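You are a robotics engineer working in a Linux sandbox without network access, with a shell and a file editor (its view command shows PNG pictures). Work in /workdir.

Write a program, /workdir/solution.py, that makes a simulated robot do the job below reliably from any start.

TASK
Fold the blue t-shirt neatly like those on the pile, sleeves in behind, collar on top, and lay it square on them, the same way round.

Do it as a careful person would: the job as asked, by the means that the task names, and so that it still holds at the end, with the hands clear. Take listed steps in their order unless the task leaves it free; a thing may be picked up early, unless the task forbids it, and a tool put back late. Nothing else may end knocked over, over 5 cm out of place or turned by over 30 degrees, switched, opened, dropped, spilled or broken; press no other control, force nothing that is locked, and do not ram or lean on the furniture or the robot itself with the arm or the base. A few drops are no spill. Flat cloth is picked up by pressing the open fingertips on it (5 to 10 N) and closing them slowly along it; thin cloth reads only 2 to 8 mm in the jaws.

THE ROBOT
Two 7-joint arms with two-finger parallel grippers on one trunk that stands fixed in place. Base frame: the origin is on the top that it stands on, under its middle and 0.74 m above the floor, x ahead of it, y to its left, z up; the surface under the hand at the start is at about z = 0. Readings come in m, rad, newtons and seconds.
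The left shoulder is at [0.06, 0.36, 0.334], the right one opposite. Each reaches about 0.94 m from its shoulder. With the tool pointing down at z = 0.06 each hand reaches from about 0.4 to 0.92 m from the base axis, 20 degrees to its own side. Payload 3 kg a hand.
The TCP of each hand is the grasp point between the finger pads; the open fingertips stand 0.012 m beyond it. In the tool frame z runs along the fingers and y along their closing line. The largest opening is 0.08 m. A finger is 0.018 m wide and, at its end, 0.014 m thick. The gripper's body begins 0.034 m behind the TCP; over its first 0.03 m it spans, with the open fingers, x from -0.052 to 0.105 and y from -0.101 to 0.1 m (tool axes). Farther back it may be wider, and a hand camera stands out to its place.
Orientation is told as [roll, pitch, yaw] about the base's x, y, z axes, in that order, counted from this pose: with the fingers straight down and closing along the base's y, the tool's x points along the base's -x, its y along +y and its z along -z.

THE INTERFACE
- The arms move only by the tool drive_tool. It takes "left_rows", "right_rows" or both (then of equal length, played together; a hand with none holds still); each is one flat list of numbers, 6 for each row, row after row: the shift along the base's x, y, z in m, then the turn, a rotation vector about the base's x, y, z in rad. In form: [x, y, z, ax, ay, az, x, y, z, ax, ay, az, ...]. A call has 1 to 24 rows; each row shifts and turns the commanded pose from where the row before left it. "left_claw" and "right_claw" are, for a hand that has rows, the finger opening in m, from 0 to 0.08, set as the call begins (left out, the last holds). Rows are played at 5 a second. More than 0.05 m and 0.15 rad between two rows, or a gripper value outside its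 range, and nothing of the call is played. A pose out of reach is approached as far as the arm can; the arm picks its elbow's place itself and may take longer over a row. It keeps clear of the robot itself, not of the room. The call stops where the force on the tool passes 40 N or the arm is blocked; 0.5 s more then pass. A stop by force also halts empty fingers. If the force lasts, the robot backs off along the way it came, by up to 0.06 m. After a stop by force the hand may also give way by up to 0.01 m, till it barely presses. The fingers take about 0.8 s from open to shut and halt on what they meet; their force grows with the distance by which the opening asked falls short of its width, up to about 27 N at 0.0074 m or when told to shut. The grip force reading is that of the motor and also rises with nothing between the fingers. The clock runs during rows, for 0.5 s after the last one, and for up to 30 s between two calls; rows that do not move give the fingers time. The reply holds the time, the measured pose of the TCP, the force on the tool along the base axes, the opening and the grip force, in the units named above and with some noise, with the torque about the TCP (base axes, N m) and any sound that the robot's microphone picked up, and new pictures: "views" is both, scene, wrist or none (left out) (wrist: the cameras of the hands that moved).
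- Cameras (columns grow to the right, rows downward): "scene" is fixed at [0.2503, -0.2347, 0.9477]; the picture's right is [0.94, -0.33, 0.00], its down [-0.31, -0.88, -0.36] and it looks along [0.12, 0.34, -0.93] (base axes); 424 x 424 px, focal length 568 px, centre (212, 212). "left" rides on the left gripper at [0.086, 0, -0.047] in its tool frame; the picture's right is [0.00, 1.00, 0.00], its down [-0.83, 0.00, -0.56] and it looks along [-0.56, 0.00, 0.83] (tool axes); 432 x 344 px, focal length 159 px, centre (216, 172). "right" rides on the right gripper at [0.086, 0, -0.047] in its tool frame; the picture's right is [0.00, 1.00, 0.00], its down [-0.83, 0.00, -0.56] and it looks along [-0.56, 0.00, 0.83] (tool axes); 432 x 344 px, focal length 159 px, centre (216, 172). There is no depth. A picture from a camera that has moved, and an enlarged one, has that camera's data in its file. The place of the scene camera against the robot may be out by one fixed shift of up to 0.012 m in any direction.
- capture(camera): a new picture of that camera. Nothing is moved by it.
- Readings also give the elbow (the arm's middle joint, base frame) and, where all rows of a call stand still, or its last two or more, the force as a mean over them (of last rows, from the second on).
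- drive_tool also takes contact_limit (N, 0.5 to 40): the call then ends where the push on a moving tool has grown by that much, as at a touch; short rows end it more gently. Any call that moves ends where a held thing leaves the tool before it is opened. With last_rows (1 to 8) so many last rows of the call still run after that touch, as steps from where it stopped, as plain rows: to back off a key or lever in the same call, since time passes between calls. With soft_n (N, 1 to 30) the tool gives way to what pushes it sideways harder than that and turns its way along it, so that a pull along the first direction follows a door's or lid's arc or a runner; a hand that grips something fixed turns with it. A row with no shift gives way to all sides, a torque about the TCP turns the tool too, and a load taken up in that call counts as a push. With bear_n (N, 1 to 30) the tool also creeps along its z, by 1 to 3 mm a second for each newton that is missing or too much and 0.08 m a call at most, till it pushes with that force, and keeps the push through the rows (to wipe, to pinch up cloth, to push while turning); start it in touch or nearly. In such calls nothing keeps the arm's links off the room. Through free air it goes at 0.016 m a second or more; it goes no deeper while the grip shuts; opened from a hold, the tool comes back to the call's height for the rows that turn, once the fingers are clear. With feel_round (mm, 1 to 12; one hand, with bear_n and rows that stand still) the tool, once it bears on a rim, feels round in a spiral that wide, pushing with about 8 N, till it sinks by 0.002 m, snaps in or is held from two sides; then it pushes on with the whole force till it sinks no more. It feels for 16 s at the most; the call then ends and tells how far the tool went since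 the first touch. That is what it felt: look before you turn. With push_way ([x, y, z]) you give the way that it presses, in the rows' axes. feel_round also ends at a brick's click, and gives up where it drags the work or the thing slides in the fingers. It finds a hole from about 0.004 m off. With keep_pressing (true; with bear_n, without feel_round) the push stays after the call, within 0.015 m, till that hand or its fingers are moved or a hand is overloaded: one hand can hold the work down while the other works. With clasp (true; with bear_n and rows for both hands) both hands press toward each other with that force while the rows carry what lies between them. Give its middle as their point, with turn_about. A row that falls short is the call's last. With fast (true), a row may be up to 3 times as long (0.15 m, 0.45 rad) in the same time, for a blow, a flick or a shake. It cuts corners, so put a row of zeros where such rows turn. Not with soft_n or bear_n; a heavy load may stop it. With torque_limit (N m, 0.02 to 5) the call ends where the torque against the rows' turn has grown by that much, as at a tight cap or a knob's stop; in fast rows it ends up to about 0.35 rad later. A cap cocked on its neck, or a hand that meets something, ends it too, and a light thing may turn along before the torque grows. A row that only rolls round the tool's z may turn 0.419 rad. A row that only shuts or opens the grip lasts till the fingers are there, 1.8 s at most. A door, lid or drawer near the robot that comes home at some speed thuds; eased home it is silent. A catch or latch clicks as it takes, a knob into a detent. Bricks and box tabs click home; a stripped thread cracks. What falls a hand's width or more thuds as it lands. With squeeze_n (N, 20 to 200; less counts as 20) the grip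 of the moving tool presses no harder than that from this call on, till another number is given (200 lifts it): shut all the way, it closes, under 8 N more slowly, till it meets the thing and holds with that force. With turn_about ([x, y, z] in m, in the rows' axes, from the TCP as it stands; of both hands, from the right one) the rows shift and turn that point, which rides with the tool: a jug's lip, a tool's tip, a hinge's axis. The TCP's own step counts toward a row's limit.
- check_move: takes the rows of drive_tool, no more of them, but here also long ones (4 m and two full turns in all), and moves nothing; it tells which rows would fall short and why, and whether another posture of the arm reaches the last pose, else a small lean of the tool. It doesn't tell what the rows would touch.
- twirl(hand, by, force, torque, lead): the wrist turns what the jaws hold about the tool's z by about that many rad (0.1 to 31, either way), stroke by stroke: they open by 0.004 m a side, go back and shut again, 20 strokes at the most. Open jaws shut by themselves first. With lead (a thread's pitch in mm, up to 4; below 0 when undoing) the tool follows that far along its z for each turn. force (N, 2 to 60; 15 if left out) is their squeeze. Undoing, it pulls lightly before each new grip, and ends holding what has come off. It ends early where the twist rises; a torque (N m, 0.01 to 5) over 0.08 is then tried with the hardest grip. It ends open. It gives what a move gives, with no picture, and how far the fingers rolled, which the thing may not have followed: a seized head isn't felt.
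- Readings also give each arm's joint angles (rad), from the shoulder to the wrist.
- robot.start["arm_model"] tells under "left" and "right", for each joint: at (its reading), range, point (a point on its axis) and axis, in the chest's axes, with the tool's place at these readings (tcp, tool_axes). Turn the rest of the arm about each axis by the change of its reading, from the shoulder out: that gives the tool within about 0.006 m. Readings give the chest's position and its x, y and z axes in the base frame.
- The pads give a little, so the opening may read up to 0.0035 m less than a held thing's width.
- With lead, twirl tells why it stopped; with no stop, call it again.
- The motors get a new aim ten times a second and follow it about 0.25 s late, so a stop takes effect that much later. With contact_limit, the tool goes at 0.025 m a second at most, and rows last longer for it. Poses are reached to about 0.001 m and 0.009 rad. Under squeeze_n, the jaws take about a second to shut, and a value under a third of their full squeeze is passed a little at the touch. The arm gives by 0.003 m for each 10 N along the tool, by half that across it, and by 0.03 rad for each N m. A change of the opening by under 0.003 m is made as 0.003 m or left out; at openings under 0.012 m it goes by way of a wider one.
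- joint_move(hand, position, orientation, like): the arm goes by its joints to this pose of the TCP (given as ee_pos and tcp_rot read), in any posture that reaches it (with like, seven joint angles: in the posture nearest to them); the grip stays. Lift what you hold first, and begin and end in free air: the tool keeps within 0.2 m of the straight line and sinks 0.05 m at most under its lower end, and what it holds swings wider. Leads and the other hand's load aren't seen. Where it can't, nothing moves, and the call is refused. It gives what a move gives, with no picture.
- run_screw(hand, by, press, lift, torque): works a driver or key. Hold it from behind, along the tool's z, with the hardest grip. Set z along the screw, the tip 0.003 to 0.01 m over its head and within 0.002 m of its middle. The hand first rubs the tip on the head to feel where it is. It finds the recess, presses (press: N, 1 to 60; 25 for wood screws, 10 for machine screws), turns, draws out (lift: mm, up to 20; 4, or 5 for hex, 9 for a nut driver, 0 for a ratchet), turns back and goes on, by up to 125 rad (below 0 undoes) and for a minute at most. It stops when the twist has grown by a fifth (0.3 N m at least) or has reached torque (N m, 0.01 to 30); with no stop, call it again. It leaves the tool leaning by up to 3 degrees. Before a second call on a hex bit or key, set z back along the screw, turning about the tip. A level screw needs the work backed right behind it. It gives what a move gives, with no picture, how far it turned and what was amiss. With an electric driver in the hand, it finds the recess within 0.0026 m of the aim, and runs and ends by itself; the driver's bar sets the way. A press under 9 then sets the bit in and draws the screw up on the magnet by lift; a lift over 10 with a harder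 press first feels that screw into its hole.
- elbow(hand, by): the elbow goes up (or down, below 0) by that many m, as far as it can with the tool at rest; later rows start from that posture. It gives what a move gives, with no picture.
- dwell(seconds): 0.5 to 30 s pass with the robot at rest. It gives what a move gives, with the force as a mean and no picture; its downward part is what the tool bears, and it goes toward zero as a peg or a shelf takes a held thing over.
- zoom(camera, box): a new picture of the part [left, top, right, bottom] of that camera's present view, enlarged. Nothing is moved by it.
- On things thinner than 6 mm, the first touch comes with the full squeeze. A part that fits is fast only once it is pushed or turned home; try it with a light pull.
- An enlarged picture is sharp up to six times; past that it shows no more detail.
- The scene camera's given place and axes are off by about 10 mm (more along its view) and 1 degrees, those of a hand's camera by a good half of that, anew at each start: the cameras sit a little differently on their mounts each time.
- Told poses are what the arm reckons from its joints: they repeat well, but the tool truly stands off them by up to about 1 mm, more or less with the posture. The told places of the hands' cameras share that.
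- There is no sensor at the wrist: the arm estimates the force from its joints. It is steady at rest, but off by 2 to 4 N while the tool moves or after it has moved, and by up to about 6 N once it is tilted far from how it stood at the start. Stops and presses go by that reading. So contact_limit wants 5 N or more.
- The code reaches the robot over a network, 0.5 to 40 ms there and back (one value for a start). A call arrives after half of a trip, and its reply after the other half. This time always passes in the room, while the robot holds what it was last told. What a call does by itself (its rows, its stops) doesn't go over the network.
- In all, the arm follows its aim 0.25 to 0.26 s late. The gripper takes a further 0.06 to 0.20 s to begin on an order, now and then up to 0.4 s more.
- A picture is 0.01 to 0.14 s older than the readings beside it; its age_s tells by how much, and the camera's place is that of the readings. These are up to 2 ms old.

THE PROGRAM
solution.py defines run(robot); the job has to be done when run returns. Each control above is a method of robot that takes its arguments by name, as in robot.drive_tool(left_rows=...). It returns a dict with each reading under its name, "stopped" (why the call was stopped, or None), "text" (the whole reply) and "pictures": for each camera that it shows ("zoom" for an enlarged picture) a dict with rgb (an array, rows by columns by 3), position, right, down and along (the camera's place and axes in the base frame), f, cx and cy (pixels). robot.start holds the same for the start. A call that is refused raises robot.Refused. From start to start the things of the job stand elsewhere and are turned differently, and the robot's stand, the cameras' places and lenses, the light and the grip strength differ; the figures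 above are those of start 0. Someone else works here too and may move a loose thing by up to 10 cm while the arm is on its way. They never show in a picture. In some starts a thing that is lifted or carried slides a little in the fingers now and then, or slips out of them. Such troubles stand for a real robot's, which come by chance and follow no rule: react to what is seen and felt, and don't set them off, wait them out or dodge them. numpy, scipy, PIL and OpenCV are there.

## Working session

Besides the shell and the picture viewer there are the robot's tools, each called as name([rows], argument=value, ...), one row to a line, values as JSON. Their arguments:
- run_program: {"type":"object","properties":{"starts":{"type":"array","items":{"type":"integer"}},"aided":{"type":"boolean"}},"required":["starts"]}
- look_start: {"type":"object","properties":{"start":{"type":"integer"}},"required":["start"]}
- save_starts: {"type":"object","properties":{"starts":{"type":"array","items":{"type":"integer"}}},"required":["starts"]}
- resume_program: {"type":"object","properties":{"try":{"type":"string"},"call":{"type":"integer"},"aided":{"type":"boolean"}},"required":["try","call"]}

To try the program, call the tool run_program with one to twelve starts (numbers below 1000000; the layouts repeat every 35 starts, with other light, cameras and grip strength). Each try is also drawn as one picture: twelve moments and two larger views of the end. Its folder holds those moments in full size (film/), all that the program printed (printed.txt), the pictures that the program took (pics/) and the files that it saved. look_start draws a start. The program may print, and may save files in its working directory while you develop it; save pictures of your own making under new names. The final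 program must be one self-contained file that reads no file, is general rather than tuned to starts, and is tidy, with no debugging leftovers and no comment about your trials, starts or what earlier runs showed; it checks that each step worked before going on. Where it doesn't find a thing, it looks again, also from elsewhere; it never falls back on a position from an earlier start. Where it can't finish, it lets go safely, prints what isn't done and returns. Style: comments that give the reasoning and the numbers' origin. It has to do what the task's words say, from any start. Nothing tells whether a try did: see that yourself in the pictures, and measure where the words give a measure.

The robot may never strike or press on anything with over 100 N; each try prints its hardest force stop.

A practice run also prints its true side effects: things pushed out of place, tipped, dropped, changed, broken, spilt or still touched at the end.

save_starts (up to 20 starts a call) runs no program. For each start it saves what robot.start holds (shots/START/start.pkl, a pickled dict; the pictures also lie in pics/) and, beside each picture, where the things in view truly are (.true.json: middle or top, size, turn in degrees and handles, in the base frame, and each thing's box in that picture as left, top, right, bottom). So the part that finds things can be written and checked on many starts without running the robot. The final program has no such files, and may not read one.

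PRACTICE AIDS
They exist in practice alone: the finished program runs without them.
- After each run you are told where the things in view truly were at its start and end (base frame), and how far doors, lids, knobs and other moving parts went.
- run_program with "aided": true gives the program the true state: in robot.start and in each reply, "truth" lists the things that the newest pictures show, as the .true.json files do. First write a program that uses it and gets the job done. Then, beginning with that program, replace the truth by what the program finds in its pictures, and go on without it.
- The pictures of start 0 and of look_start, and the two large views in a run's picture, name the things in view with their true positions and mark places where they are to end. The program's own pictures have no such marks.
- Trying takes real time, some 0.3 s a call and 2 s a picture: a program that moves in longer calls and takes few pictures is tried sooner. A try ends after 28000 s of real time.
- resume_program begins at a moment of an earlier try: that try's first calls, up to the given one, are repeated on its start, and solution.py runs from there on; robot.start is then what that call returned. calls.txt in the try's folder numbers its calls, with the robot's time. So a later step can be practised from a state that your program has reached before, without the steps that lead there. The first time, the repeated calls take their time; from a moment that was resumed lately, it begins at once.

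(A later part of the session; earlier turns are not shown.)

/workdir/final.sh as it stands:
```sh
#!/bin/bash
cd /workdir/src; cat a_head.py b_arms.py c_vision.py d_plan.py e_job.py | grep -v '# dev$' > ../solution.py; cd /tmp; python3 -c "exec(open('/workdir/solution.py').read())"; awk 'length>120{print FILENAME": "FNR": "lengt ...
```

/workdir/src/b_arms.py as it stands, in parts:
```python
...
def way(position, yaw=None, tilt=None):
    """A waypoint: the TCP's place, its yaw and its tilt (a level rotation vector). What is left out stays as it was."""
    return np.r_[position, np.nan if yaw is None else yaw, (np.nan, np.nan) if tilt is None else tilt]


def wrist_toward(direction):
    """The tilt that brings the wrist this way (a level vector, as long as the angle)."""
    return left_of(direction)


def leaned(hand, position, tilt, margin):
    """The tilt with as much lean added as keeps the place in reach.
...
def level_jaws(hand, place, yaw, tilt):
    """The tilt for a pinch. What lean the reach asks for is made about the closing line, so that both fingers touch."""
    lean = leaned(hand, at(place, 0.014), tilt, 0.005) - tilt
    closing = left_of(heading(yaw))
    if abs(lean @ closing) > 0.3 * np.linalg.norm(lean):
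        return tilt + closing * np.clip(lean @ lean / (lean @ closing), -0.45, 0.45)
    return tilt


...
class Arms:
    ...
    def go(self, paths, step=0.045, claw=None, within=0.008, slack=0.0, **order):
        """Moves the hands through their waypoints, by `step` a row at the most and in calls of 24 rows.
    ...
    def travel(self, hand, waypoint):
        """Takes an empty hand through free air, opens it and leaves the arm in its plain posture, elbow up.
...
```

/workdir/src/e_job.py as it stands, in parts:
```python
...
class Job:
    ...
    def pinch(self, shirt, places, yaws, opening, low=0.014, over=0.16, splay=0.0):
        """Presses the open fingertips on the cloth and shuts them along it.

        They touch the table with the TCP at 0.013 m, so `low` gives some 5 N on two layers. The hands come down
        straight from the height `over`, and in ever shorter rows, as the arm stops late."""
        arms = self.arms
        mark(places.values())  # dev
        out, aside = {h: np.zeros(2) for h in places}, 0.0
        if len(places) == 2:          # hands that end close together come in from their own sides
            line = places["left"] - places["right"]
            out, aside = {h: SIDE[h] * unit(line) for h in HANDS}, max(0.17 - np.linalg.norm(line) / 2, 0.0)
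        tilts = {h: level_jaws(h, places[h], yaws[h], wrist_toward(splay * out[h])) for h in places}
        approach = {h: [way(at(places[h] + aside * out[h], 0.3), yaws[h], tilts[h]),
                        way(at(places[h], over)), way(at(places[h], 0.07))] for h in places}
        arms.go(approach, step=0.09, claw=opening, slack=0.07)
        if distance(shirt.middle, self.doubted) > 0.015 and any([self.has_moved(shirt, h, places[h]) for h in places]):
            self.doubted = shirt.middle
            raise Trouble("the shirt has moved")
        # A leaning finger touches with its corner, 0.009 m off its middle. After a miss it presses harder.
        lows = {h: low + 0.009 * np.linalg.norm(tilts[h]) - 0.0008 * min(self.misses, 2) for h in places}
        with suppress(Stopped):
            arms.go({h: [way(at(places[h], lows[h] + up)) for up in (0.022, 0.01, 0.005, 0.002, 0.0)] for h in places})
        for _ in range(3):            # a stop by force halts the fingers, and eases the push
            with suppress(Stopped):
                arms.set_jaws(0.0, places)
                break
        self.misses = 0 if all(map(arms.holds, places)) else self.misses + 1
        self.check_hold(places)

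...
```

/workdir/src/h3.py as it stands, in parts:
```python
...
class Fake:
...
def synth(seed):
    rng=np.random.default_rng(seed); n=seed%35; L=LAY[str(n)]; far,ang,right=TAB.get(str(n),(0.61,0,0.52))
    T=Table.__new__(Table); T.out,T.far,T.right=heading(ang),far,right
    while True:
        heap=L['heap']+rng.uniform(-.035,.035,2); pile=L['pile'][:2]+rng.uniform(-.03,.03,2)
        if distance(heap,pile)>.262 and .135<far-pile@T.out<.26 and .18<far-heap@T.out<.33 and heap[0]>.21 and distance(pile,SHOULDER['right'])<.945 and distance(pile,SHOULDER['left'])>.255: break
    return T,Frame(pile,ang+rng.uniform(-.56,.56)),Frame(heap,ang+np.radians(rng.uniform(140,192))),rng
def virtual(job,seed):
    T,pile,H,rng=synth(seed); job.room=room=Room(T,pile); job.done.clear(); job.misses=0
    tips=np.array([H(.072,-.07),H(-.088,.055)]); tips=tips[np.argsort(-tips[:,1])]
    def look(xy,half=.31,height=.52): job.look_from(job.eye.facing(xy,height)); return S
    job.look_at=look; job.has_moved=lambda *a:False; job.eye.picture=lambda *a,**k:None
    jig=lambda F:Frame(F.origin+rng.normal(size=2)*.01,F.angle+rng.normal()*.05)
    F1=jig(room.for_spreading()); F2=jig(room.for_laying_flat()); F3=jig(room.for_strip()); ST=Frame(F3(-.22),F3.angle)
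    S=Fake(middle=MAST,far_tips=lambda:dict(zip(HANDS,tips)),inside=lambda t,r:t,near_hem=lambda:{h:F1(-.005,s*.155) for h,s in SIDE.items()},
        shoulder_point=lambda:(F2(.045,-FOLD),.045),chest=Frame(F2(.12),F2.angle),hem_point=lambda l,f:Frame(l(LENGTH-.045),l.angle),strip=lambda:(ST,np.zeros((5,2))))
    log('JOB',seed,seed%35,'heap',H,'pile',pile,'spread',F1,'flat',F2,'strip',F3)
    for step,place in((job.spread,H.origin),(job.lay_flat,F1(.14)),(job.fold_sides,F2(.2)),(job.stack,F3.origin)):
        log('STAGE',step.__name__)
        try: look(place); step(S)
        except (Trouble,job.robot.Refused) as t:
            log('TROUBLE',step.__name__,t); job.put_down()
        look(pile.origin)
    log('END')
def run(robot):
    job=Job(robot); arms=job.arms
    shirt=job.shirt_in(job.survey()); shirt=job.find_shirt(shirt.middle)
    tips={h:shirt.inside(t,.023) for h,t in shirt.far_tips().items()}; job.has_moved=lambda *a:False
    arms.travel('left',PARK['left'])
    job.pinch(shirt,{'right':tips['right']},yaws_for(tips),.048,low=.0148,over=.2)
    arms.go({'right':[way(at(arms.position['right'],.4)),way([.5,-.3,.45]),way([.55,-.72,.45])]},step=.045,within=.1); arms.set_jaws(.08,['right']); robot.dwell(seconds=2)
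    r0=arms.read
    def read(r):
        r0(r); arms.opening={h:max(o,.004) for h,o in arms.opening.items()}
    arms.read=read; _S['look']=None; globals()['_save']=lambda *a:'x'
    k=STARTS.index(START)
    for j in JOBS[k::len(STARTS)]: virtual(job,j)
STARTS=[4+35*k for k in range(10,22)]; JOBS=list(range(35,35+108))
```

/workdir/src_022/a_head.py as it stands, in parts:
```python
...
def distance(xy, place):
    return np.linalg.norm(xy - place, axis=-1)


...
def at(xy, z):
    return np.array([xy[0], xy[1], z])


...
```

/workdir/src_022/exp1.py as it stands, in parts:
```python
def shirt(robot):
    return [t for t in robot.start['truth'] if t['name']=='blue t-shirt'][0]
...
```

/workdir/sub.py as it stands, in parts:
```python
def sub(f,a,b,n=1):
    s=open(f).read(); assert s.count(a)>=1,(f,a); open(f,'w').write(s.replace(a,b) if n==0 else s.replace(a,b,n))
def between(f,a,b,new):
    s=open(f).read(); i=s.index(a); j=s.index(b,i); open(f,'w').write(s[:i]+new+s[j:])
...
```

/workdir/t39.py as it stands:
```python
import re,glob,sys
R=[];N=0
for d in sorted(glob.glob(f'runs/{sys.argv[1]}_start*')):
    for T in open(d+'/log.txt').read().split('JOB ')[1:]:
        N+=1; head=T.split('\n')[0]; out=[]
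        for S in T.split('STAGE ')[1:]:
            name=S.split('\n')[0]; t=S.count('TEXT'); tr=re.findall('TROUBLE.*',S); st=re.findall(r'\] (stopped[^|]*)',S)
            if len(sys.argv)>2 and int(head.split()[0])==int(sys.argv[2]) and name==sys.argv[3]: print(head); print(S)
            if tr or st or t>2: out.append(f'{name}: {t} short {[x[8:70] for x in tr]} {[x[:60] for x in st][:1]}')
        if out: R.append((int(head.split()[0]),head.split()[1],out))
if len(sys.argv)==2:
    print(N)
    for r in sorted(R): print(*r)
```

run_program(starts=[354,389,424,459,494,529,564,599,634,669,704,739], aided=true)

```text
start 354: the program ran to its end; ended at 1299 s after 729 calls; force stops 1, the hardest at 40 N; side effects: tee on the floor; picture: runs/030_start354/film.png
truly, at the start (base frame, m): blue t-shirt middle [0.381, 0.13, 0.035], its own corners (two of the hem, then the upper outer ends) [[0.455, 0.147, 0.002], [0.39, 0.127, 0.001], [0.307, 0.207, 0.001], [0.458, 0.064, 0.001]], the middle of its top edge [0.289, 0.13, 0.002], 21% lying open; folded blue t-shirt middle [0.438, 0.498, 0.037], turned 87.0 degrees; folded blue t-shirt middle [0.429, 0.51, 0.016], turned 84.0 degrees; t-shirt board middle [0.432, 0.502, 0.003], turned 85.0 degrees
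truly, at the end (base frame, m): blue t-shirt middle [0.498, -0.692, -0.728], its own corners (two of the hem, then the upper outer ends) [[0.538, -0.727, -0.738], [0.492, -0.65, -0.738], [0.517, -0.473, -0.739], [0.397, -0.908, -0.738]], the middle of its top edge [0.408, -0.682, -0.737], 48% lying open; folded blue t-shirt middle [0.438, 0.498, 0.037], turned 87.0 degrees

start 389: the program ran to its end; ended at 1312 s after 727 calls; force stops 1, the hardest at 40 N; side effects: tee on the floor; picture: runs/030_start389/film.png
truly, at the start (base frame, m): blue t-shirt middle [0.381, 0.13, 0.035], its own corners (two of the hem, then the upper outer ends) [[0.455, 0.147, 0.002], [0.39, 0.127, 0.001], [0.307, 0.207, 0.001], [0.458, 0.064, 0.001]], the middle of its top edge [0.289, 0.13, 0.002], 21% lying open; folded blue t-shirt middle [0.438, 0.498, 0.037], turned 87.0 degrees; folded blue t-shirt middle [0.429, 0.51, 0.016], turned 84.0 degrees; t-shirt board middle [0.432, 0.502, 0.003], turned 85.0 degrees
truly, at the end (base frame, m): blue t-shirt middle [0.497, -0.739, -0.728], its own corners (two of the hem, then the upper outer ends) [[0.534, -0.762, -0.735], [0.516, -0.67, -0.739], [0.564, -0.554, -0.739], [0.352, -0.933, -0.739]], the middle of its top edge [0.42, -0.696, -0.724], 47% lying open

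start 424: the program ran to its end; ended at 1317 s after 724 calls; force stops 1, the hardest at 40 N; side effects: tee on the floor; picture: runs/030_start424/film.png
truly, at the start (base frame, m): blue t-shirt middle [0.381, 0.13, 0.035], its own corners (two of the hem, then the upper outer ends) [[0.455, 0.147, 0.002], [0.39, 0.127, 0.001], [0.307, 0.207, 0.001], [0.458, 0.065, 0.001]], the middle of its top edge [0.289, 0.13, 0.002], 21% lying open; folded blue t-shirt middle [0.438, 0.498, 0.037], turned 87.0 degrees; folded blue t-shirt middle [0.428, 0.51, 0.016], turned 84.0 degrees; t-shirt board middle [0.432, 0.502, 0.003], turned 85.0 degrees
truly, at the end (base frame, m): blue t-shirt middle [0.424, -0.634, -0.727], its own corners (two of the hem, then the upper outer ends) [[0.47, -0.767, -0.73], [0.606, -0.659, -0.738], [0.574, -0.527, -0.739], [0.189, -0.732, -0.737]], the middle of its top edge [0.397, -0.653, -0.738], 44% lying open; folded blue t-shirt middle [0.438, 0.498, 0.037], turned 87.0 degrees; folded blue t-shirt middle [0.428, 0.51, 0.016], turned 84.0 degrees; t-shirt board middle [0.432, 0.502, 0.003], turned 85.0 degrees

start 459: the program ran to its end; ended at 1305 s after 737 calls; force stops 0; side effects: tee on the floor; picture: runs/030_start459/film.png
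truly, at the start (base frame, m): blue t-shirt middle [0.381, 0.13, 0.035], its own corners (two of the hem, then the upper outer ends) [[0.455, 0.147, 0.002], [0.39, 0.127, 0.001], [0.307, 0.207, 0.001], [0.458, 0.065, 0.001]], the middle of its top edge [0.289, 0.13, 0.002], 21% lying open; folded blue t-shirt middle [0.438, 0.498, 0.037], turned 87.0 degrees; folded blue t-shirt middle [0.428, 0.51, 0.016], turned 84.0 degrees; t-shirt board middle [0.432, 0.502, 0.003], turned 85.0 degrees
truly, at the end (base frame, m): blue t-shirt middle [0.528, -0.713, -0.726], its own corners (two of the hem, then the upper outer ends) [[0.576, -0.765, -0.731], [0.522, -0.614, -0.738], [0.515, -0.523, -0.739], [0.46, -0.946, -0.738]], the middle of its top edge [0.446, -0.727, -0.728], 43% lying open; folded blue t-shirt middle [0.438, 0.498, 0.037], turned 87.0 degrees

start 494: the program ran to its end; ended at 1308 s after 722 calls; force stops 0; side effects: tee on the floor; picture: runs/030_start494/film.png
truly, at the start (base frame, m): blue t-shirt middle [0.381, 0.13, 0.035], its own corners (two of the hem, then the upper outer ends) [[0.455, 0.147, 0.002], [0.39, 0.127, 0.001], [0.307, 0.207, 0.001], [0.458, 0.065, 0.001]], the middle of its top edge [0.289, 0.13, 0.002], 21% lying open; folded blue t-shirt middle [0.438, 0.498, 0.037], turned 87.0 degrees; folded blue t-shirt middle [0.428, 0.51, 0.016], turned 84.0 degrees; t-shirt board middle [0.432, 0.502, 0.003], turned 85.0 degrees
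truly, at the end (base frame, m): blue t-shirt middle [0.488, -0.683, -0.72], its own corners (two of the hem, then the upper outer ends) [[0.58, -0.74, -0.738], [0.534, -0.648, -0.739], [0.519, -0.524, -0.739], [0.43, -0.889, -0.737]], the middle of its top edge [0.437, -0.719, -0.731], 32% lying open

start 529: the program ran to its end; ended at 1295 s after 728 calls; force stops 0; side effects: tee on the floor; picture: runs/030_start529/film.png
truly, at the start (base frame, m): blue t-shirt middle [0.381, 0.13, 0.035], its own corners (two of the hem, then the upper outer ends) [[0.455, 0.147, 0.002], [0.39, 0.127, 0.001], [0.307, 0.207, 0.001], [0.458, 0.064, 0.001]], the middle of its top edge [0.289, 0.13, 0.002], 21% lying open; folded blue t-shirt middle [0.438, 0.498, 0.037], turned 87.0 degrees; t-shirt board middle [0.432, 0.502, 0.003], turned 85.0 degrees
truly, at the end (base frame, m): blue t-shirt middle [0.461, -0.668, -0.726], its own corners (two of the hem, then the upper outer ends) [[0.587, -0.774, -0.731], [0.636, -0.614, -0.735], [0.509, -0.486, -0.739], [0.328, -0.875, -0.739]], the middle of its top edge [0.45, -0.693, -0.736], 45% lying open; folded blue t-shirt middle [0.438, 0.498, 0.037], turned 87.0 degrees; folded blue t-shirt middle [0.429, 0.51, 0.016], turned 84.0 degrees

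start 564: the program ran to its end; ended at 1314 s after 729 calls; force stops 1, the hardest at 40 N; side effects: tee on the floor; picture: runs/030_start564/film.png
truly, at the start (base frame, m): blue t-shirt middle [0.381, 0.13, 0.035], its own corners (two of the hem, then the upper outer ends) [[0.455, 0.147, 0.002], [0.39, 0.127, 0.001], [0.307, 0.207, 0.001], [0.458, 0.065, 0.001]], the middle of its top edge [0.289, 0.13, 0.002], 21% lying open; folded blue t-shirt middle [0.438, 0.498, 0.037], turned 87.0 degrees; t-shirt board middle [0.432, 0.502, 0.003], turned 85.0 degrees
truly, at the end (base frame, m): blue t-shirt middle [0.515, -0.745, -0.726], its own corners (two of the hem, then the upper outer ends) [[0.555, -0.767, -0.735], [0.499, -0.706, -0.738], [0.511, -0.577, -0.739], [0.477, -0.982, -0.736]], the middle of its top edge [0.424, -0.753, -0.721], 42% lying open; folded blue t-shirt middle [0.438, 0.498, 0.037], turned 87.0 degrees; folded blue t-shirt middle [0.428, 0.51, 0.016], turned 84.0 degrees

start 599: the program ran to its end; ended at 1309 s after 738 calls; force stops 0; side effects: tee on the floor; picture: runs/030_start599/film.png
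truly, at the start (base frame, m): blue t-shirt middle [0.381, 0.13, 0.035], its own corners (two of the hem, then the upper outer ends) [[0.455, 0.147, 0.002], [0.39, 0.127, 0.001], [0.307, 0.207, 0.001], [0.458, 0.064, 0.001]], the middle of its top edge [0.289, 0.13, 0.002], 21% lying open; folded blue t-shirt middle [0.438, 0.498, 0.037], turned 87.0 degrees; folded blue t-shirt middle [0.429, 0.51, 0.016], turned 84.0 degrees; t-shirt board middle [0.432, 0.502, 0.003], turned 85.0 degrees
truly, at the end (base frame, m): blue t-shirt middle [0.458, -0.669, -0.724], its own corners (two of the hem, then the upper outer ends) [[0.552, -0.734, -0.73], [0.54, -0.632, -0.738], [0.541, -0.48, -0.739], [0.299, -0.851, -0.739]], the middle of its top edge [0.409, -0.667, -0.73], 38% lying open; folded blue t-shirt middle [0.438, 0.498, 0.037], turned 87.0 degrees; folded blue t-shirt middle [0.429, 0.51, 0.016], turned 84.0 degrees

start 634: the program ran to its end; ended at 1282 s after 729 calls; force stops 1, the hardest at 40 N; side effects: tee on the floor; picture: runs/030_start634/film.png
truly, at the start (base frame, m): blue t-shirt middle [0.381, 0.13, 0.035], its own corners (two of the hem, then the upper outer ends) [[0.455, 0.147, 0.002], [0.39, 0.127, 0.001], [0.307, 0.207, 0.001], [0.458, 0.064, 0.001]], the middle of its top edge [0.289, 0.13, 0.002], 21% lying open; folded blue t-shirt middle [0.438, 0.498, 0.037], turned 87.0 degrees; folded blue t-shirt middle [0.429, 0.51, 0.016], turned 84.0 degrees; t-shirt board middle [0.432, 0.502, 0.003], turned 85.0 degrees
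truly, at the end (base frame, m): blue t-shirt middle [0.434, -0.638, -0.725], its own corners (two of the hem, then the upper outer ends) [[0.496, -0.768, -0.737], [0.602, -0.659, -0.738], [0.577, -0.51, -0.739], [0.22, -0.748, -0.738]], the middle of its top edge [0.406, -0.633, -0.73], 42% lying open; folded blue t-shirt middle [0.438, 0.498, 0.037], turned 87.0 degrees

start 669: the program ran to its end; ended at 1316 s after 731 calls; force stops 1, the hardest at 40 N; side effects: tee on the floor; picture: runs/030_start669/film.png
truly, at the start (base frame, m): blue t-shirt middle [0.381, 0.13, 0.035], its own corners (two of the hem, then the upper outer ends) [[0.455, 0.147, 0.002], [0.39, 0.127, 0.001], [0.307, 0.207, 0.001], [0.458, 0.064, 0.001]], the middle of its top edge [0.289, 0.13, 0.002], 21% lying open; folded blue t-shirt middle [0.438, 0.498, 0.037], turned 87.0 degrees; folded blue t-shirt middle [0.429, 0.51, 0.016], turned 84.0 degrees; t-shirt board middle [0.432, 0.502, 0.003], turned 85.0 degrees
truly, at the end (base frame, m): blue t-shirt middle [0.453, -0.627, -0.724], its own corners (two of the hem, then the upper outer ends) [[0.489, -0.743, -0.738], [0.528, -0.657, -0.738], [0.594, -0.483, -0.738], [0.235, -0.733, -0.739]], the middle of its top edge [0.413, -0.614, -0.738], 38% lying open

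start 704: the program ran to its end; ended at 1292 s after 733 calls; force stops 1, the hardest at 40 N; side effects: tee on the floor; picture: runs/030_start704/film.png
truly, at the start (base frame, m): blue t-shirt middle [0.381, 0.13, 0.035], its own corners (two of the hem, then the upper outer ends) [[0.455, 0.147, 0.002], [0.39, 0.127, 0.001], [0.307, 0.207, 0.001], [0.458, 0.065, 0.001]], the middle of its top edge [0.289, 0.13, 0.002], 21% lying open; folded blue t-shirt middle [0.438, 0.498, 0.037], turned 87.0 degrees; folded blue t-shirt middle [0.428, 0.51, 0.016], turned 84.0 degrees; t-shirt board middle [0.432, 0.502, 0.003], turned 85.0 degrees
truly, at the end (base frame, m): blue t-shirt middle [0.427, -0.766, -0.725], its own corners (two of the hem, then the upper outer ends) [[0.483, -0.888, -0.731], [0.606, -0.791, -0.738], [0.572, -0.7, -0.739], [0.196, -0.865, -0.739]], the middle of its top edge [0.398, -0.771, -0.738], 40% lying open

start 739: the program ran to its end; ended at 1331 s after 743 calls; force stops 2, the hardest at 40 N; side effects: tee on the floor; picture: runs/030_start739/film.png
truly, at the start (base frame, m): blue t-shirt middle [0.381, 0.13, 0.035], its own corners (two of the hem, then the upper outer ends) [[0.455, 0.147, 0.002], [0.39, 0.127, 0.001], [0.307, 0.207, 0.001], [0.458, 0.064, 0.001]], the middle of its top edge [0.289, 0.13, 0.002], 21% lying open; folded blue t-shirt middle [0.438, 0.498, 0.037], turned 87.0 degrees; folded blue t-shirt middle [0.429, 0.51, 0.016], turned 84.0 degrees; t-shirt board middle [0.432, 0.502, 0.003], turned 85.0 degrees
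truly, at the end (base frame, m): blue t-shirt middle [0.496, -0.852, -0.722], its own corners (two of the hem, then the upper outer ends) [[0.587, -0.848, -0.726], [0.632, -0.839, -0.738], [0.519, -0.723, -0.738], [0.376, -1.059, -0.738]], the middle of its top edge [0.447, -0.844, -0.726], 33% lying open
```

```bash
cd /workdir; cp final_029.py solution.py; python3 t39.py 030 | cut -c1-260
```

```text
108
44 9 ["fold_sides: 0 short [] ['stopped in row 1 (left hand): the force on the tool passed i']"]
55 20 ["fold_sides: 0 short [] ['stopped in row 1 (left hand): the force on the tool passed i']"]
58 23 ["spread: 10 short ['spread a hand fell short by 0.055 m'] []"]
63 28 ["spread: 0 short ['spread stopped in row 12 (right hand): the arm was blocked; th'] ['stopped in row 12 (right hand): the arm was blocked; the com']"]
65 30 ["fold_sides: 0 short [] ['stopped in row 1 (left hand): the force on the tool passed i']"]
66 31 ["spread: 4 short ['spread a hand fell short by 0.102 m'] []", "stack: 2 short ['detour'] []"]
74 4 ['stack: 4 short [] []']
85 15 ["fold_sides: 0 short [] ['stopped in row 1 (left hand): the force on the tool passed i']"]
97 27 ["stack: 3 short ['stack a hand fell short by 0.089 m'] []"]
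108 3 ["spread: 1 short ['spread stopped in row 11 (right hand): the arm was blocked; th'] ['stopped in row 11 (right hand): the arm was blocked; the com']"]
131 26 ["fold_sides: 0 short [] ['stopped in row 1 (left hand): the force on the tool passed i']"]
132 27 ["fold_sides: 0 short [] ['stopped in row 1 (left hand): the force on the tool passed i']"]
136 31 ["spread: 4 short ['spread a hand fell short by 0.086 m'] []"]
141 1 ["fold_sides: 0 short [] ['stopped in row 1 (left hand): the force on the tool passed i']"]
142 2 ["fold_sides: 0 short [] ['stopped in row 1 (left hand): the force on the tool passed i']"]
```

```bash
cd /workdir; c(){ python3 t39.py 030 $1 $2 | grep -v "^joint_move\|^$" | sed -E 's/F\[[^]]*\] o[0-9.]+//g; s/^\[ *[0-9]+ +[0-9.]+\]//' | tail -n +1 | awk 'NR==1||NR>4' | head -$3 | cut -c1-230; echo; }; c 58 spread 16; c 63 spread 8; c 108 spread 8; c 66 spread 12; c 136 spread 12
```

```text
58 23 heap (0.300, 0.200) at 147 deg pile (0.428, 0.457) at 22 deg spread (0.297, 0.001) at -1 deg flat (0.177, -0.022) at -1 deg strip (0.362, -0.027) at 60 deg
  | l [0.276 0.298 0.07 ] y-22  | r [0.343 0.106 0.071] y109  # [ 0.5 -0.  -0.2  2.9 -0.   0.7 -0.1] s0.00 # [ 0.4  0.6  0.5  2.1  0.2  0.7 -1.2] s-0.10
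  | l [0.277 0.297 0.016] y-22  | r [0.345 0.105 0.014] y109  # [-0.4  0.5  0.9  3.   1.2 -0.4 -1.1] s0.06 # [ 0.9  0.6  0.1  2.2 -0.2  0.4 -0.8] s-0.02
  | l [0.277 0.297 0.016] y-22  | r [0.345 0.105 0.014] y109  # [-0.4  0.5  0.9  3.   1.2 -0.4 -1.1] s0.06 # [ 0.9  0.6  0.1  2.2 -0.2  0.4 -0.8] s-0.02
  | l [0.277 0.296 0.019] y-22  | r [0.347 0.091 0.055] y109  # [-0.2  0.4  0.7  3.   1.4 -0.2 -1.2] s0.02 # [ 0.4  0.6  0.5  2.1  0.2  0.7 -1.2] s-0.10
   TEXT ["left hand : row 1 (row 1: the arm can't take that pose from this posture; short by 0.039 m and 0.401 rad)"]
  | l [0.276 0.291 0.045] y-22  | r [0.347 0.091 0.055] y109  # [ 0.   0.5  0.3  2.4  2.9 -0.6 -2.9] s0.04 # [ 0.4  0.6  0.5  2.1  0.2  0.7 -1.2] s-0.11
   TEXT ['left hand : row 1 (row 1: joint 5, 6 at its end (1 is at the shoulder); short by 0.012 m and 0.14 rad)']
  | l [0.276 0.291 0.045] y-22  | r [0.347 0.091 0.055] y109  # [ 0.   0.5  0.3  2.4  2.8 -0.6 -2.9] s0.03 # [ 0.4  0.6  0.5  2.2  0.2  0.6 -1.2] s-0.11
   TEXT ['left hand : row 1 (row 1: joint 5, 6 at its end (1 is at the shoulder); short by 0.014 m and 0.332 rad)']
  | l [0.276 0.291 0.045] y-22  | r [0.349 0.076 0.096] y109  # [ 0.   0.5  0.3  2.4  2.8 -0.6 -2.9] s0.03 # [ 0.3  0.5  0.6  2.2  0.2  0.7 -1.2] s-0.09
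   TEXT ['left hand : row 1 (row 1: joint 5, 6 at its end (1 is at the shoulder); short by 0.055 m and 0.314 rad)']
TROUBLE spread a hand fell short by 0.055 m
  | l [0.275 0.29  0.045] y-22  | r [0.347 0.056 0.13 ] y109  # [ 0.   0.5  0.3  2.4  2.8 -0.6 -2.9] s0.03 # [ 0.2  0.3  0.6  2.3  0.3  0.7 -1.3] s-0.08
   TEXT ['left hand : row 1 (row 1: joint 5, 6 at its end (1 is at the shoulder); short by 0.044 m and 0.087 rad)']
  | l [0.274 0.29  0.045] y-22  | r [0.347 0.056 0.129] y109  # [ 0.   0.5  0.3  2.4  2.9 -0.6 -2.9] s0.03 # [ 0.2  0.3  0.6  2.3  0.3  0.7 -1.3] s-0.08

63 28 heap (0.323, 0.098) at 191 deg pile (0.368, 0.395) at -6 deg spread (0.289, 0.013) at -2 deg flat (0.150, -0.023) at -10 deg strip (0.362, -0.014) at 65 deg
 stopped in row 12 (right hand): the arm was blocked; the com | l [0.236 0.154 0.189] y23  | r [0.423 0.062 0.19 ] y153  # [ 0.6 -0.5  0.3  2.9  0.2  1.   1.1] s-0.05 # [ 0.3  0.2  0.5  2.2  0.2  0.7 -2. ] s-0.04
TROUBLE spread stopped in row 12 (right hand): the arm was blocked; the commanded pose is now the measured one
  | l [0.236 0.154 0.188] y23  | r [0.422 0.061 0.19 ] y153  # [ 0.6 -0.5  0.3  2.9  0.2  1.   1.1] s-0.05 # [ 0.3  0.2  0.5  2.2  0.2  0.7 -2. ] s-0.04
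  | l [0.236 0.154 0.25 ] y23  | r [0.422 0.061 0.25 ] y153  # [ 0.6 -0.6  0.3  2.8  0.2  1.2  1.1] s-0.06 # [ 0.3  0.1  0.5  2.2  0.3  0.9 -2.1] s-0.03
  | l [0.236 0.154 0.25 ] y23  | r [ 0.4  -0.55  0.38] y17  # [ 0.6 -0.6  0.3  2.8  0.2  1.2  1.1] s-0.06 # [-0.5 -0.5 -0.   2.5 -0.   1.2 -0.8] s-0.00
  | l [0.236 0.154 0.25 ] y23  | r [ 0.4  -0.55  0.38] y17  # [ 0.6 -0.6  0.3  2.8  0.2  1.2  1.1] s-0.06 # [-0.5 -0.5 -0.   2.5 -0.   1.2 -0.8] s-0.00
  | l [0.451 0.404 0.445] y7  | r [ 0.4  -0.55  0.38] y17  # [-0.1 -0.3  0.   2.   0.   1.8  0. ] s-0.00 # [-0.5 -0.5 -0.   2.5 -0.   1.2 -0.8] s-0.00

108 3 heap (0.262, 0.068) at 172 deg pile (0.410, 0.374) at -4 deg spread (0.277, 0.009) at -2 deg flat (0.180, 0.005) at -1 deg strip (0.335, -0.042) at 56 deg
 stopped in row 11 (right hand): the arm was blocked; the com | l [0.198 0.151 0.176] y3  | r [0.342 0.002 0.173] y134  # [ 0.7 -0.4  0.3  2.9  0.1  1.   0.9] s-0.04 # [ 0.5  0.   0.3  2.6  0.6  0.6 -2. ] s-0.00
   TEXT ['left hand : row 10 (row 10: the arm would meet the other arm; short by 0.033 m and 0.0 rad)']
TROUBLE spread stopped in row 11 (right hand): the arm was blocked; the commanded pose is now the measured one
  | l [0.199 0.15  0.176] y3  | r [0.342 0.002 0.173] y134  # [ 0.7 -0.4  0.3  2.9  0.1  1.   0.9] s-0.04 # [ 0.5  0.   0.3  2.6  0.6  0.6 -2. ] s-0.00
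  | l [0.199 0.15  0.25 ] y3  | r [0.342 0.002 0.251] y134  # [ 0.7 -0.6  0.3  2.8  0.1  1.3  0.9] s-0.05 # [ 0.5 -0.2  0.3  2.5  0.6  0.8 -2. ] s0.01
  | l [0.199 0.15  0.25 ] y3  | r [ 0.4  -0.55  0.38] y17  # [ 0.7 -0.6  0.3  2.8  0.1  1.3  0.9] s-0.05 # [-0.5 -0.5 -0.   2.5 -0.   1.2 -0.8] s-0.01
  | l [0.199 0.15  0.25 ] y3  | r [ 0.401 -0.55   0.38 ] y17  # [ 0.7 -0.6  0.3  2.8  0.1  1.3  0.9] s-0.05 # [-0.5 -0.5 -0.   2.5 -0.   1.2 -0.8] s-0.01

66 31 heap (0.302, 0.110) at 184 deg pile (0.323, 0.374) at -2 deg spread (0.264, 0.005) at 3 deg flat (0.174, -0.017) at -9 deg strip (0.349, -0.010) at 63 deg
  | l [0.201 0.191 0.242] y15  | r [0.393 0.063 0.201] y146  # [ 0.6 -0.6  0.3  2.8  0.1  1.4  1. ] s-0.06 # [-0.   0.2  0.9  2.3  0.3  0.7 -2. ] s-0.06
   TEXT ['left hand : row 9 (row 9: the arm would meet the other arm; short by 0.05 m and 0.14 rad)']
  | l [0.202 0.191 0.239] y15  | r [0.394 0.062 0.2  ] y146  # [ 0.6 -0.6  0.3  2.8  0.1  1.4  1. ] s-0.06 # [-0.   0.2  0.9  2.3  0.3  0.7 -2. ] s-0.06
   TEXT ['left hand : row 1 (row 1: the arm would meet the other arm; short by 0.048 m and 0.035 rad)']
  | l [0.202 0.191 0.239] y15  | r [0.393 0.062 0.2  ] y146  # [ 0.6 -0.6  0.3  2.8  0.1  1.4  1. ] s-0.06 # [-0.   0.2  0.9  2.3  0.3  0.7 -2. ] s-0.07
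   TEXT ['left hand : row 1 (row 1: the arm would meet the other arm; short by 0.048 m and 0.105 rad)']
  | l [0.203 0.189 0.234] y15  | r [0.393 0.062 0.135] y146  # [ 0.6 -0.6  0.3  2.8  0.1  1.4  1. ] s-0.05 # [ 0.   0.4  0.8  2.3  0.2  0.5 -1.9] s-0.10
   TEXT ['left hand : row 1 (row 1: the arm would meet the other arm; short by 0.102 m and 0.087 rad)']
TROUBLE spread a hand fell short by 0.102 m
  | l [0.203 0.189 0.234] y15  | r [0.393 0.061 0.135] y146  # [ 0.6 -0.6  0.3  2.8  0.1  1.4  1. ] s-0.05 # [ 0.   0.4  0.8  2.3  0.2  0.5 -1.9] s-0.10
  | l [0.203 0.19  0.25 ] y15  | r [0.394 0.062 0.25 ] y146  # [ 0.6 -0.6  0.3  2.8  0.1  1.4  1. ] s-0.06 # [-0.3  0.1  1.1  2.3  0.5  0.8 -2.1] s-0.05

136 31 heap (0.246, 0.067) at 166 deg pile (0.326, 0.359) at 22 deg spread (0.257, -0.033) at 11 deg flat (0.174, -0.017) at -9 deg strip (0.349, -0.018) at 56 deg
  | l [0.192 0.152 0.157] y-3  | r [ 0.318 -0.008  0.135] y129  # [ 0.8 -0.4  0.3  2.9  0.1  1.   0.8] s-0.03 # [ 0.3  0.1  0.6  2.6  0.8  0.5 -2.1] s-0.01
   TEXT ['left hand : row 9 (row 9: the arm would meet the other arm; short by 0.022 m and 0.0 rad)']
  | l [0.192 0.153 0.157] y-3  | r [ 0.319 -0.006  0.135] y128  # [ 0.8 -0.4  0.3  2.9  0.1  1.   0.8] s-0.03 # [ 0.3  0.1  0.6  2.6  0.8  0.5 -2. ] s-0.01
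   TEXT ['left hand : row 1 (row 1: the arm would meet the other arm; short by 0.022 m and 0.105 rad)']
  | l [0.192 0.153 0.157] y-3  | r [ 0.318 -0.008  0.135] y128  # [ 0.8 -0.4  0.3  2.9  0.1  1.   0.8] s-0.03 # [ 0.3  0.1  0.6  2.6  0.8  0.5 -2.1] s-0.01
   TEXT ['left hand : row 1 (row 1: the arm would meet the other arm; short by 0.022 m and 0.244 rad)']
  | l [0.192 0.153 0.155] y-3  | r [ 0.318 -0.007  0.07 ] y128  # [ 0.8 -0.4  0.3  2.9  0.1  1.   0.8] s-0.03 # [ 0.3  0.3  0.6  2.6  0.8  0.3 -2.1] s-0.05
   TEXT ['left hand : row 1 (row 1: the arm would meet the other arm; short by 0.085 m and 0.227 rad)']
TROUBLE spread a hand fell short by 0.086 m
  | l [0.192 0.153 0.155] y-3  | r [ 0.318 -0.007  0.07 ] y128  # [ 0.8 -0.4  0.3  2.9  0.1  1.   0.8] s-0.03 # [ 0.3  0.3  0.6  2.6  0.8  0.3 -2.1] s-0.05
  | l [0.192 0.153 0.25 ] y-3  | r [ 0.318 -0.007  0.249] y128  # [ 0.8 -0.6  0.2  2.8  0.1  1.3  0.8] s-0.04 # [ 0.3 -0.3  0.6  2.6  0.8  0.8 -2. ] s0.05
```

```bash
cd /workdir; c(){ python3 t39.py 030 $1 $2 | grep -v "^joint_move\|^$" | sed -E 's/F\[[^]]*\] o[0-9.]+//g; s/^\[ *[0-9]+ +[0-9.]+\]//' | tail -n +1 | awk 'NR==1||NR>4' | head -$3 | cut -c1-230; echo; }; c 97 stack 20; c 66 stack 16
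```

```text
97 27 heap (0.270, 0.049) at 134 deg pile (0.541, 0.215) at -66 deg spread (0.205, -0.013) at 28 deg flat (0.167, -0.009) at 19 deg strip (0.255, -0.027) at 71 deg
strip (0.183, -0.235) at 71 deg print [ 0.282 -0.006] pile (0.541, 0.215) at -66 deg
  | l [0.102 0.03  0.305] y-21  | r [ 0.417 -0.078  0.3  ] y161  # [ 0.6 -1.4  0.9  3.   1.4  1.2  0.1] s-0.27 # [ 2.2 -1.1 -1.3  2.2 -0.7  1.4 -1.6] s-0.27
   TEXT ['left hand : row 8 (row 8: joint 4 at its end (1 is at the shoulder); short by 0.008 m and 0.105 rad)']
  | l [0.099 0.031 0.303] y-20  | r [ 0.417 -0.077  0.3  ] y161  # [ 0.4 -1.7  1.   3.   1.6  1.5  0.2] s-0.31 # [ 2.2 -1.1 -1.3  2.2 -0.7  1.4 -1.6] s-0.27
   TEXT ['left hand : row 1 (row 1: joint 2, 4 at its end (1 is at the shoulder); short by 0.006 m and 0.087 rad)']
  | l [ 0.212 -0.006  0.159] y-19  | r [ 0.301 -0.037  0.07 ] y161  # [-0.2 -1.   1.5  2.6  1.3  1.1 -0. ] s-0.27 # [ 2.5 -1.1 -1.9  2.5 -1.   0.9 -1.4] s-0.29
   TEXT ["left hand : row 5 (row 5: the arm would meet the robot's body; short by 0.089 m and 0.262 rad)"]
TROUBLE stack a hand fell short by 0.089 m
  | l [ 0.212 -0.006  0.159] y-19  | r [ 0.302 -0.037  0.07 ] y161  # [-0.2 -1.   1.5  2.6  1.3  1.1 -0. ] s-0.27 # [ 2.5 -1.1 -1.9  2.5 -1.   0.9 -1.4] s-0.29
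  | l [ 0.212 -0.006  0.251] y-19  | r [ 0.302 -0.037  0.25 ] y161  # [-0.1 -1.   1.2  2.7  1.1  1.2  0. ] s-0.27 # [ 2.3 -1.1 -1.4  2.4 -0.5  1.4 -1.5] s-0.29
  | l [ 0.212 -0.006  0.25 ] y-19  | r [ 0.4  -0.55  0.38] y17  # [-0.1 -1.   1.2  2.7  1.1  1.2  0. ] s-0.27 # [-0.5 -0.5 -0.   2.5 -0.   1.2 -0.8] s-0.01
  | l [ 0.212 -0.006  0.25 ] y-19  | r [ 0.4   -0.551  0.38 ] y17  # [-0.1 -1.   1.2  2.7  1.1  1.2  0. ] s-0.27 # [-0.5 -0.5 -0.   2.5 -0.   1.2 -0.8] s-0.01
  | l [0.605 0.196 0.448] y-17  | r [ 0.4   -0.551  0.38 ] y17  # [ 0.3  0.3  0.   1.4  0.   1.8 -0. ] s0.00 # [-0.5 -0.5 -0.   2.5 -0.   1.2 -0.8] s-0.01
  | l [0.605 0.196 0.447] y-17  | r [ 0.4   -0.551  0.38 ] y17  # [0.3 0.3 0.  1.4 0.  1.8 0. ] s0.00 # [-0.5 -0.5 -0.   2.5 -0.   1.2 -0.8] s-0.01
END

66 31 heap (0.302, 0.110) at 184 deg pile (0.323, 0.374) at -2 deg spread (0.264, 0.005) at 3 deg flat (0.174, -0.017) at -9 deg strip (0.349, -0.010) at 63 deg
strip (0.248, -0.206) at 63 deg print [0.171 0.038] pile (0.323, 0.374) at -2 deg
  | l [0.31  0.016 0.07 ] y-27  | r [ 0.393 -0.026  0.07 ] y153  # [ 0.4  0.3  0.4  2.6 -1.7  0.2  1.9] s0.06 # [ 0.4  0.4  0.3  2.4  0.4  0.6 -2.3] s-0.04
  | l [0.31  0.016 0.017] y-27  | r [ 0.393 -0.027  0.016] y153  # [-0.6  1.4  1.2  2.6 -2.1  1.2  1.6] s0.31 # [ 0.4  0.5  0.3  2.4  0.4  0.4 -2.3] s-0.06
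  | l [0.31  0.016 0.017] y-27  | r [ 0.394 -0.027  0.016] y153  # [-0.6  1.4  1.2  2.6 -2.1  1.2  1.6] s0.31 # [ 0.4  0.5  0.3  2.4  0.4  0.4 -2.3] s-0.06
  | l [0.309 0.017 0.081] y-27  | r [ 0.393 -0.026  0.08 ] y153  # [-0.7  1.3  1.4  2.7 -2.   1.2  1.6] s0.31 # [ 0.4  0.3  0.3  2.4  0.4  0.6 -2.3] s-0.04
  | l [0.309 0.017 0.318] y-27  | r [ 0.394 -0.027  0.318] y153  # [-0.9  1.2  2.1  2.6 -1.3  1.4  1.4] s0.29 # [ 0.4 -0.1  0.3  2.3  0.4  1.2 -2.2] s0.01
  | l [0.218 0.372 0.308] y-83  | r [0.219 0.299 0.308] y93  # [-2.3  1.7  1.9  2.8 -0.3  1.9 -0.7] s0.29 # [ 0.9  0.4  0.4  1.7  0.5  1.  -0.7] s-0.06
   TEXT ["left hand : row 11 (row 11: the arm would meet the robot's body; short by 0.022 m and 0.122 rad)"]
  | l [0.205 0.426 0.308] y-92  | r [0.203 0.33  0.308] y88  # [-2.7  1.2  2.   2.7 -0.2  1.9 -1.5] s0.26 # [ 0.9  0.4  0.4  1.8  0.6  0.7 -0.7] s-0.05
TROUBLE detour
  | l [ 0.534 -0.056  0.287] y-70  | r [ 0.565 -0.146  0.287] y110  # [-1.7 -0.2  2.3  2.   0.5  0.7 -0.9] s-0.05 # [ 0.4  0.1 -0.   2.1  0.4  1.  -1.8] s-0.01
  | l [0.204 0.426 0.308] y-92  | r [0.201 0.33  0.307] y88  # [-2.8  1.2  2.1  2.8 -0.2  1.8 -1.6] s0.24 # [ 1.   0.4  0.4  1.8  0.5  0.7 -0.6] s-0.05
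roll 0.33
last 0.09347006665984499 0.078 0.4
  | l [0.205 0.428 0.299] y-92  | r [0.203 0.328 0.299] y88  # [-2.8  1.2  2.1  2.8 -0.2  1.8 -1.6] s0.24 # [ 1.   0.4  0.4  1.8  0.5  0.7 -0.6] s-0.05
```

```bash
cd /workdir; rm -rf src_029; cp -r src src_029; cat > e_tmp.py <<'EOF'
from sub import *
between(E,'''        approach = {h: [way(at(places[h] + aside''','''        if distance(shirt.middle, self.doubted)''','''        for h in places:              # the right wrist keeps well away till the end: the left one may have to lean in
            clear = wrist_toward(0.25 * out[h] * (h == "right"))
            arms.travel(h, way(at(places[h] + aside * out[h], 0.3), yaws[h], tilts[h] + clear))
        arms.go({h: [way(at(places[h], z)) for z in (over, 0.07)] for h in places}, claw=opening, slack=0.07)
''')
sub(E,'''            arms.go({h: [way(at(places[h], lows[h] + up)) for up in (0.022, 0.01, 0.005, 0.002, 0.0)] for h in places})
''','''            arms.go({h: [way(at(places[h], lows[h] + up), tilt=tilts[h]) for up in (0.022, 0.01, 0.005, 0.002, 0.0)]
                     for h in places})
''')
sub(B,"lean = leaned(hand, at(place, 0.014), tilt, 0.005) - tilt","lean = leaned(hand, at(place, 0.014), tilt, 0.025) - tilt")
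s=open('src/h3.py').read()
s=s.replace("rng=np.random.default_rng(seed); n=seed%35;","rng=np.random.default_rng(seed); n=seed%35 if seed<1000 else (3,23,31,28,18,13,8,17)[seed%8];")
s=s.replace("        look(pile.origin)\n","        look(pile.origin)\n        if seed>=1000: break\n")
s=s.replace("JOBS=list(range(35,35+108))","JOBS=list(range(35,35+108))+list(range(1000,1072))")
s=s.replace("p0=None","")
s=s.replace("    r0=arms.read\n","    job.pinch=lambda *a,low=.014,**k:Job.pinch(job,*a,low=max(low,.0148),**k)\n    r0=arms.read\n")
open('src/h3.py','w').write(s)
EOF
python3 e_tmp.py; ./final.sh; python3 mock2.py | grep -v "^\["; ./build.sh h3.py; sed -n '/def pinch/,/def lift/p' src/e_job.py
```

```text
The shirt lies folded on the pile.
4.6069111824035645 89.40000000000009 2
Not done: it sticks out over the pile by 0.033 m; it lies off the pile's middle; it lies askew
4.549825429916382 89.00000000000009 2
    def pinch(self, shirt, places, yaws, opening, low=0.014, over=0.16, splay=0.0):
        """Presses the open fingertips on the cloth and shuts them along it.

        They touch the table with the TCP at 0.013 m, so `low` gives some 5 N on two layers. The hands come down
        straight from the height `over`, and in ever shorter rows, as the arm stops late."""
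        arms = self.arms
        mark(places.values())  # dev
        out, aside = {h: np.zeros(2) for h in places}, 0.0
        if len(places) == 2:          # hands that end close together come in from their own sides
            line = places["left"] - places["right"]
            out, aside = {h: SIDE[h] * unit(line) for h in HANDS}, max(0.17 - np.linalg.norm(line) / 2, 0.0)
        tilts = {h: level_jaws(h, places[h], yaws[h], wrist_toward(splay * out[h])) for h in places}
        for h in places:              # the right wrist keeps well away till the end: the left one may have to lean in
            clear = wrist_toward(0.25 * out[h] * (h == "right"))
            arms.travel(h, way(at(places[h] + aside * out[h], 0.3), yaws[h], tilts[h] + clear))
        arms.go({h: [way(at(places[h], z)) for z in (over, 0.07)] for h in places}, claw=opening, slack=0.07)
        if distance(shirt.middle, self.doubted) > 0.015 and any([self.has_moved(shirt, h, places[h]) for h in places]):
            self.doubted = shirt.middle
            raise Trouble("the shirt has moved")
        # A leaning finger touches with its corner, 0.009 m off its middle. After a miss it presses harder.
        lows = {h: low + 0.009 * np.linalg.norm(tilts[h]) - 0.0008 * min(self.misses, 2) for h in places}
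        with suppress(Stopped):
            arms.go({h: [way(at(places[h], lows[h] + up), tilt=tilts[h]) for up in (0.022, 0.01, 0.005, 0.002, 0.0)]
                     for h in places})
        for _ in range(3):            # a stop by force halts the fingers, and eases the push
            with suppress(Stopped):
                arms.set_jaws(0.0, places)
                break
        self.misses = 0 if all(map(arms.holds, places)) else self.misses + 1
        self.check_hold(places)

    def lift(self, height, spread=0.0, shift=0.0):
```

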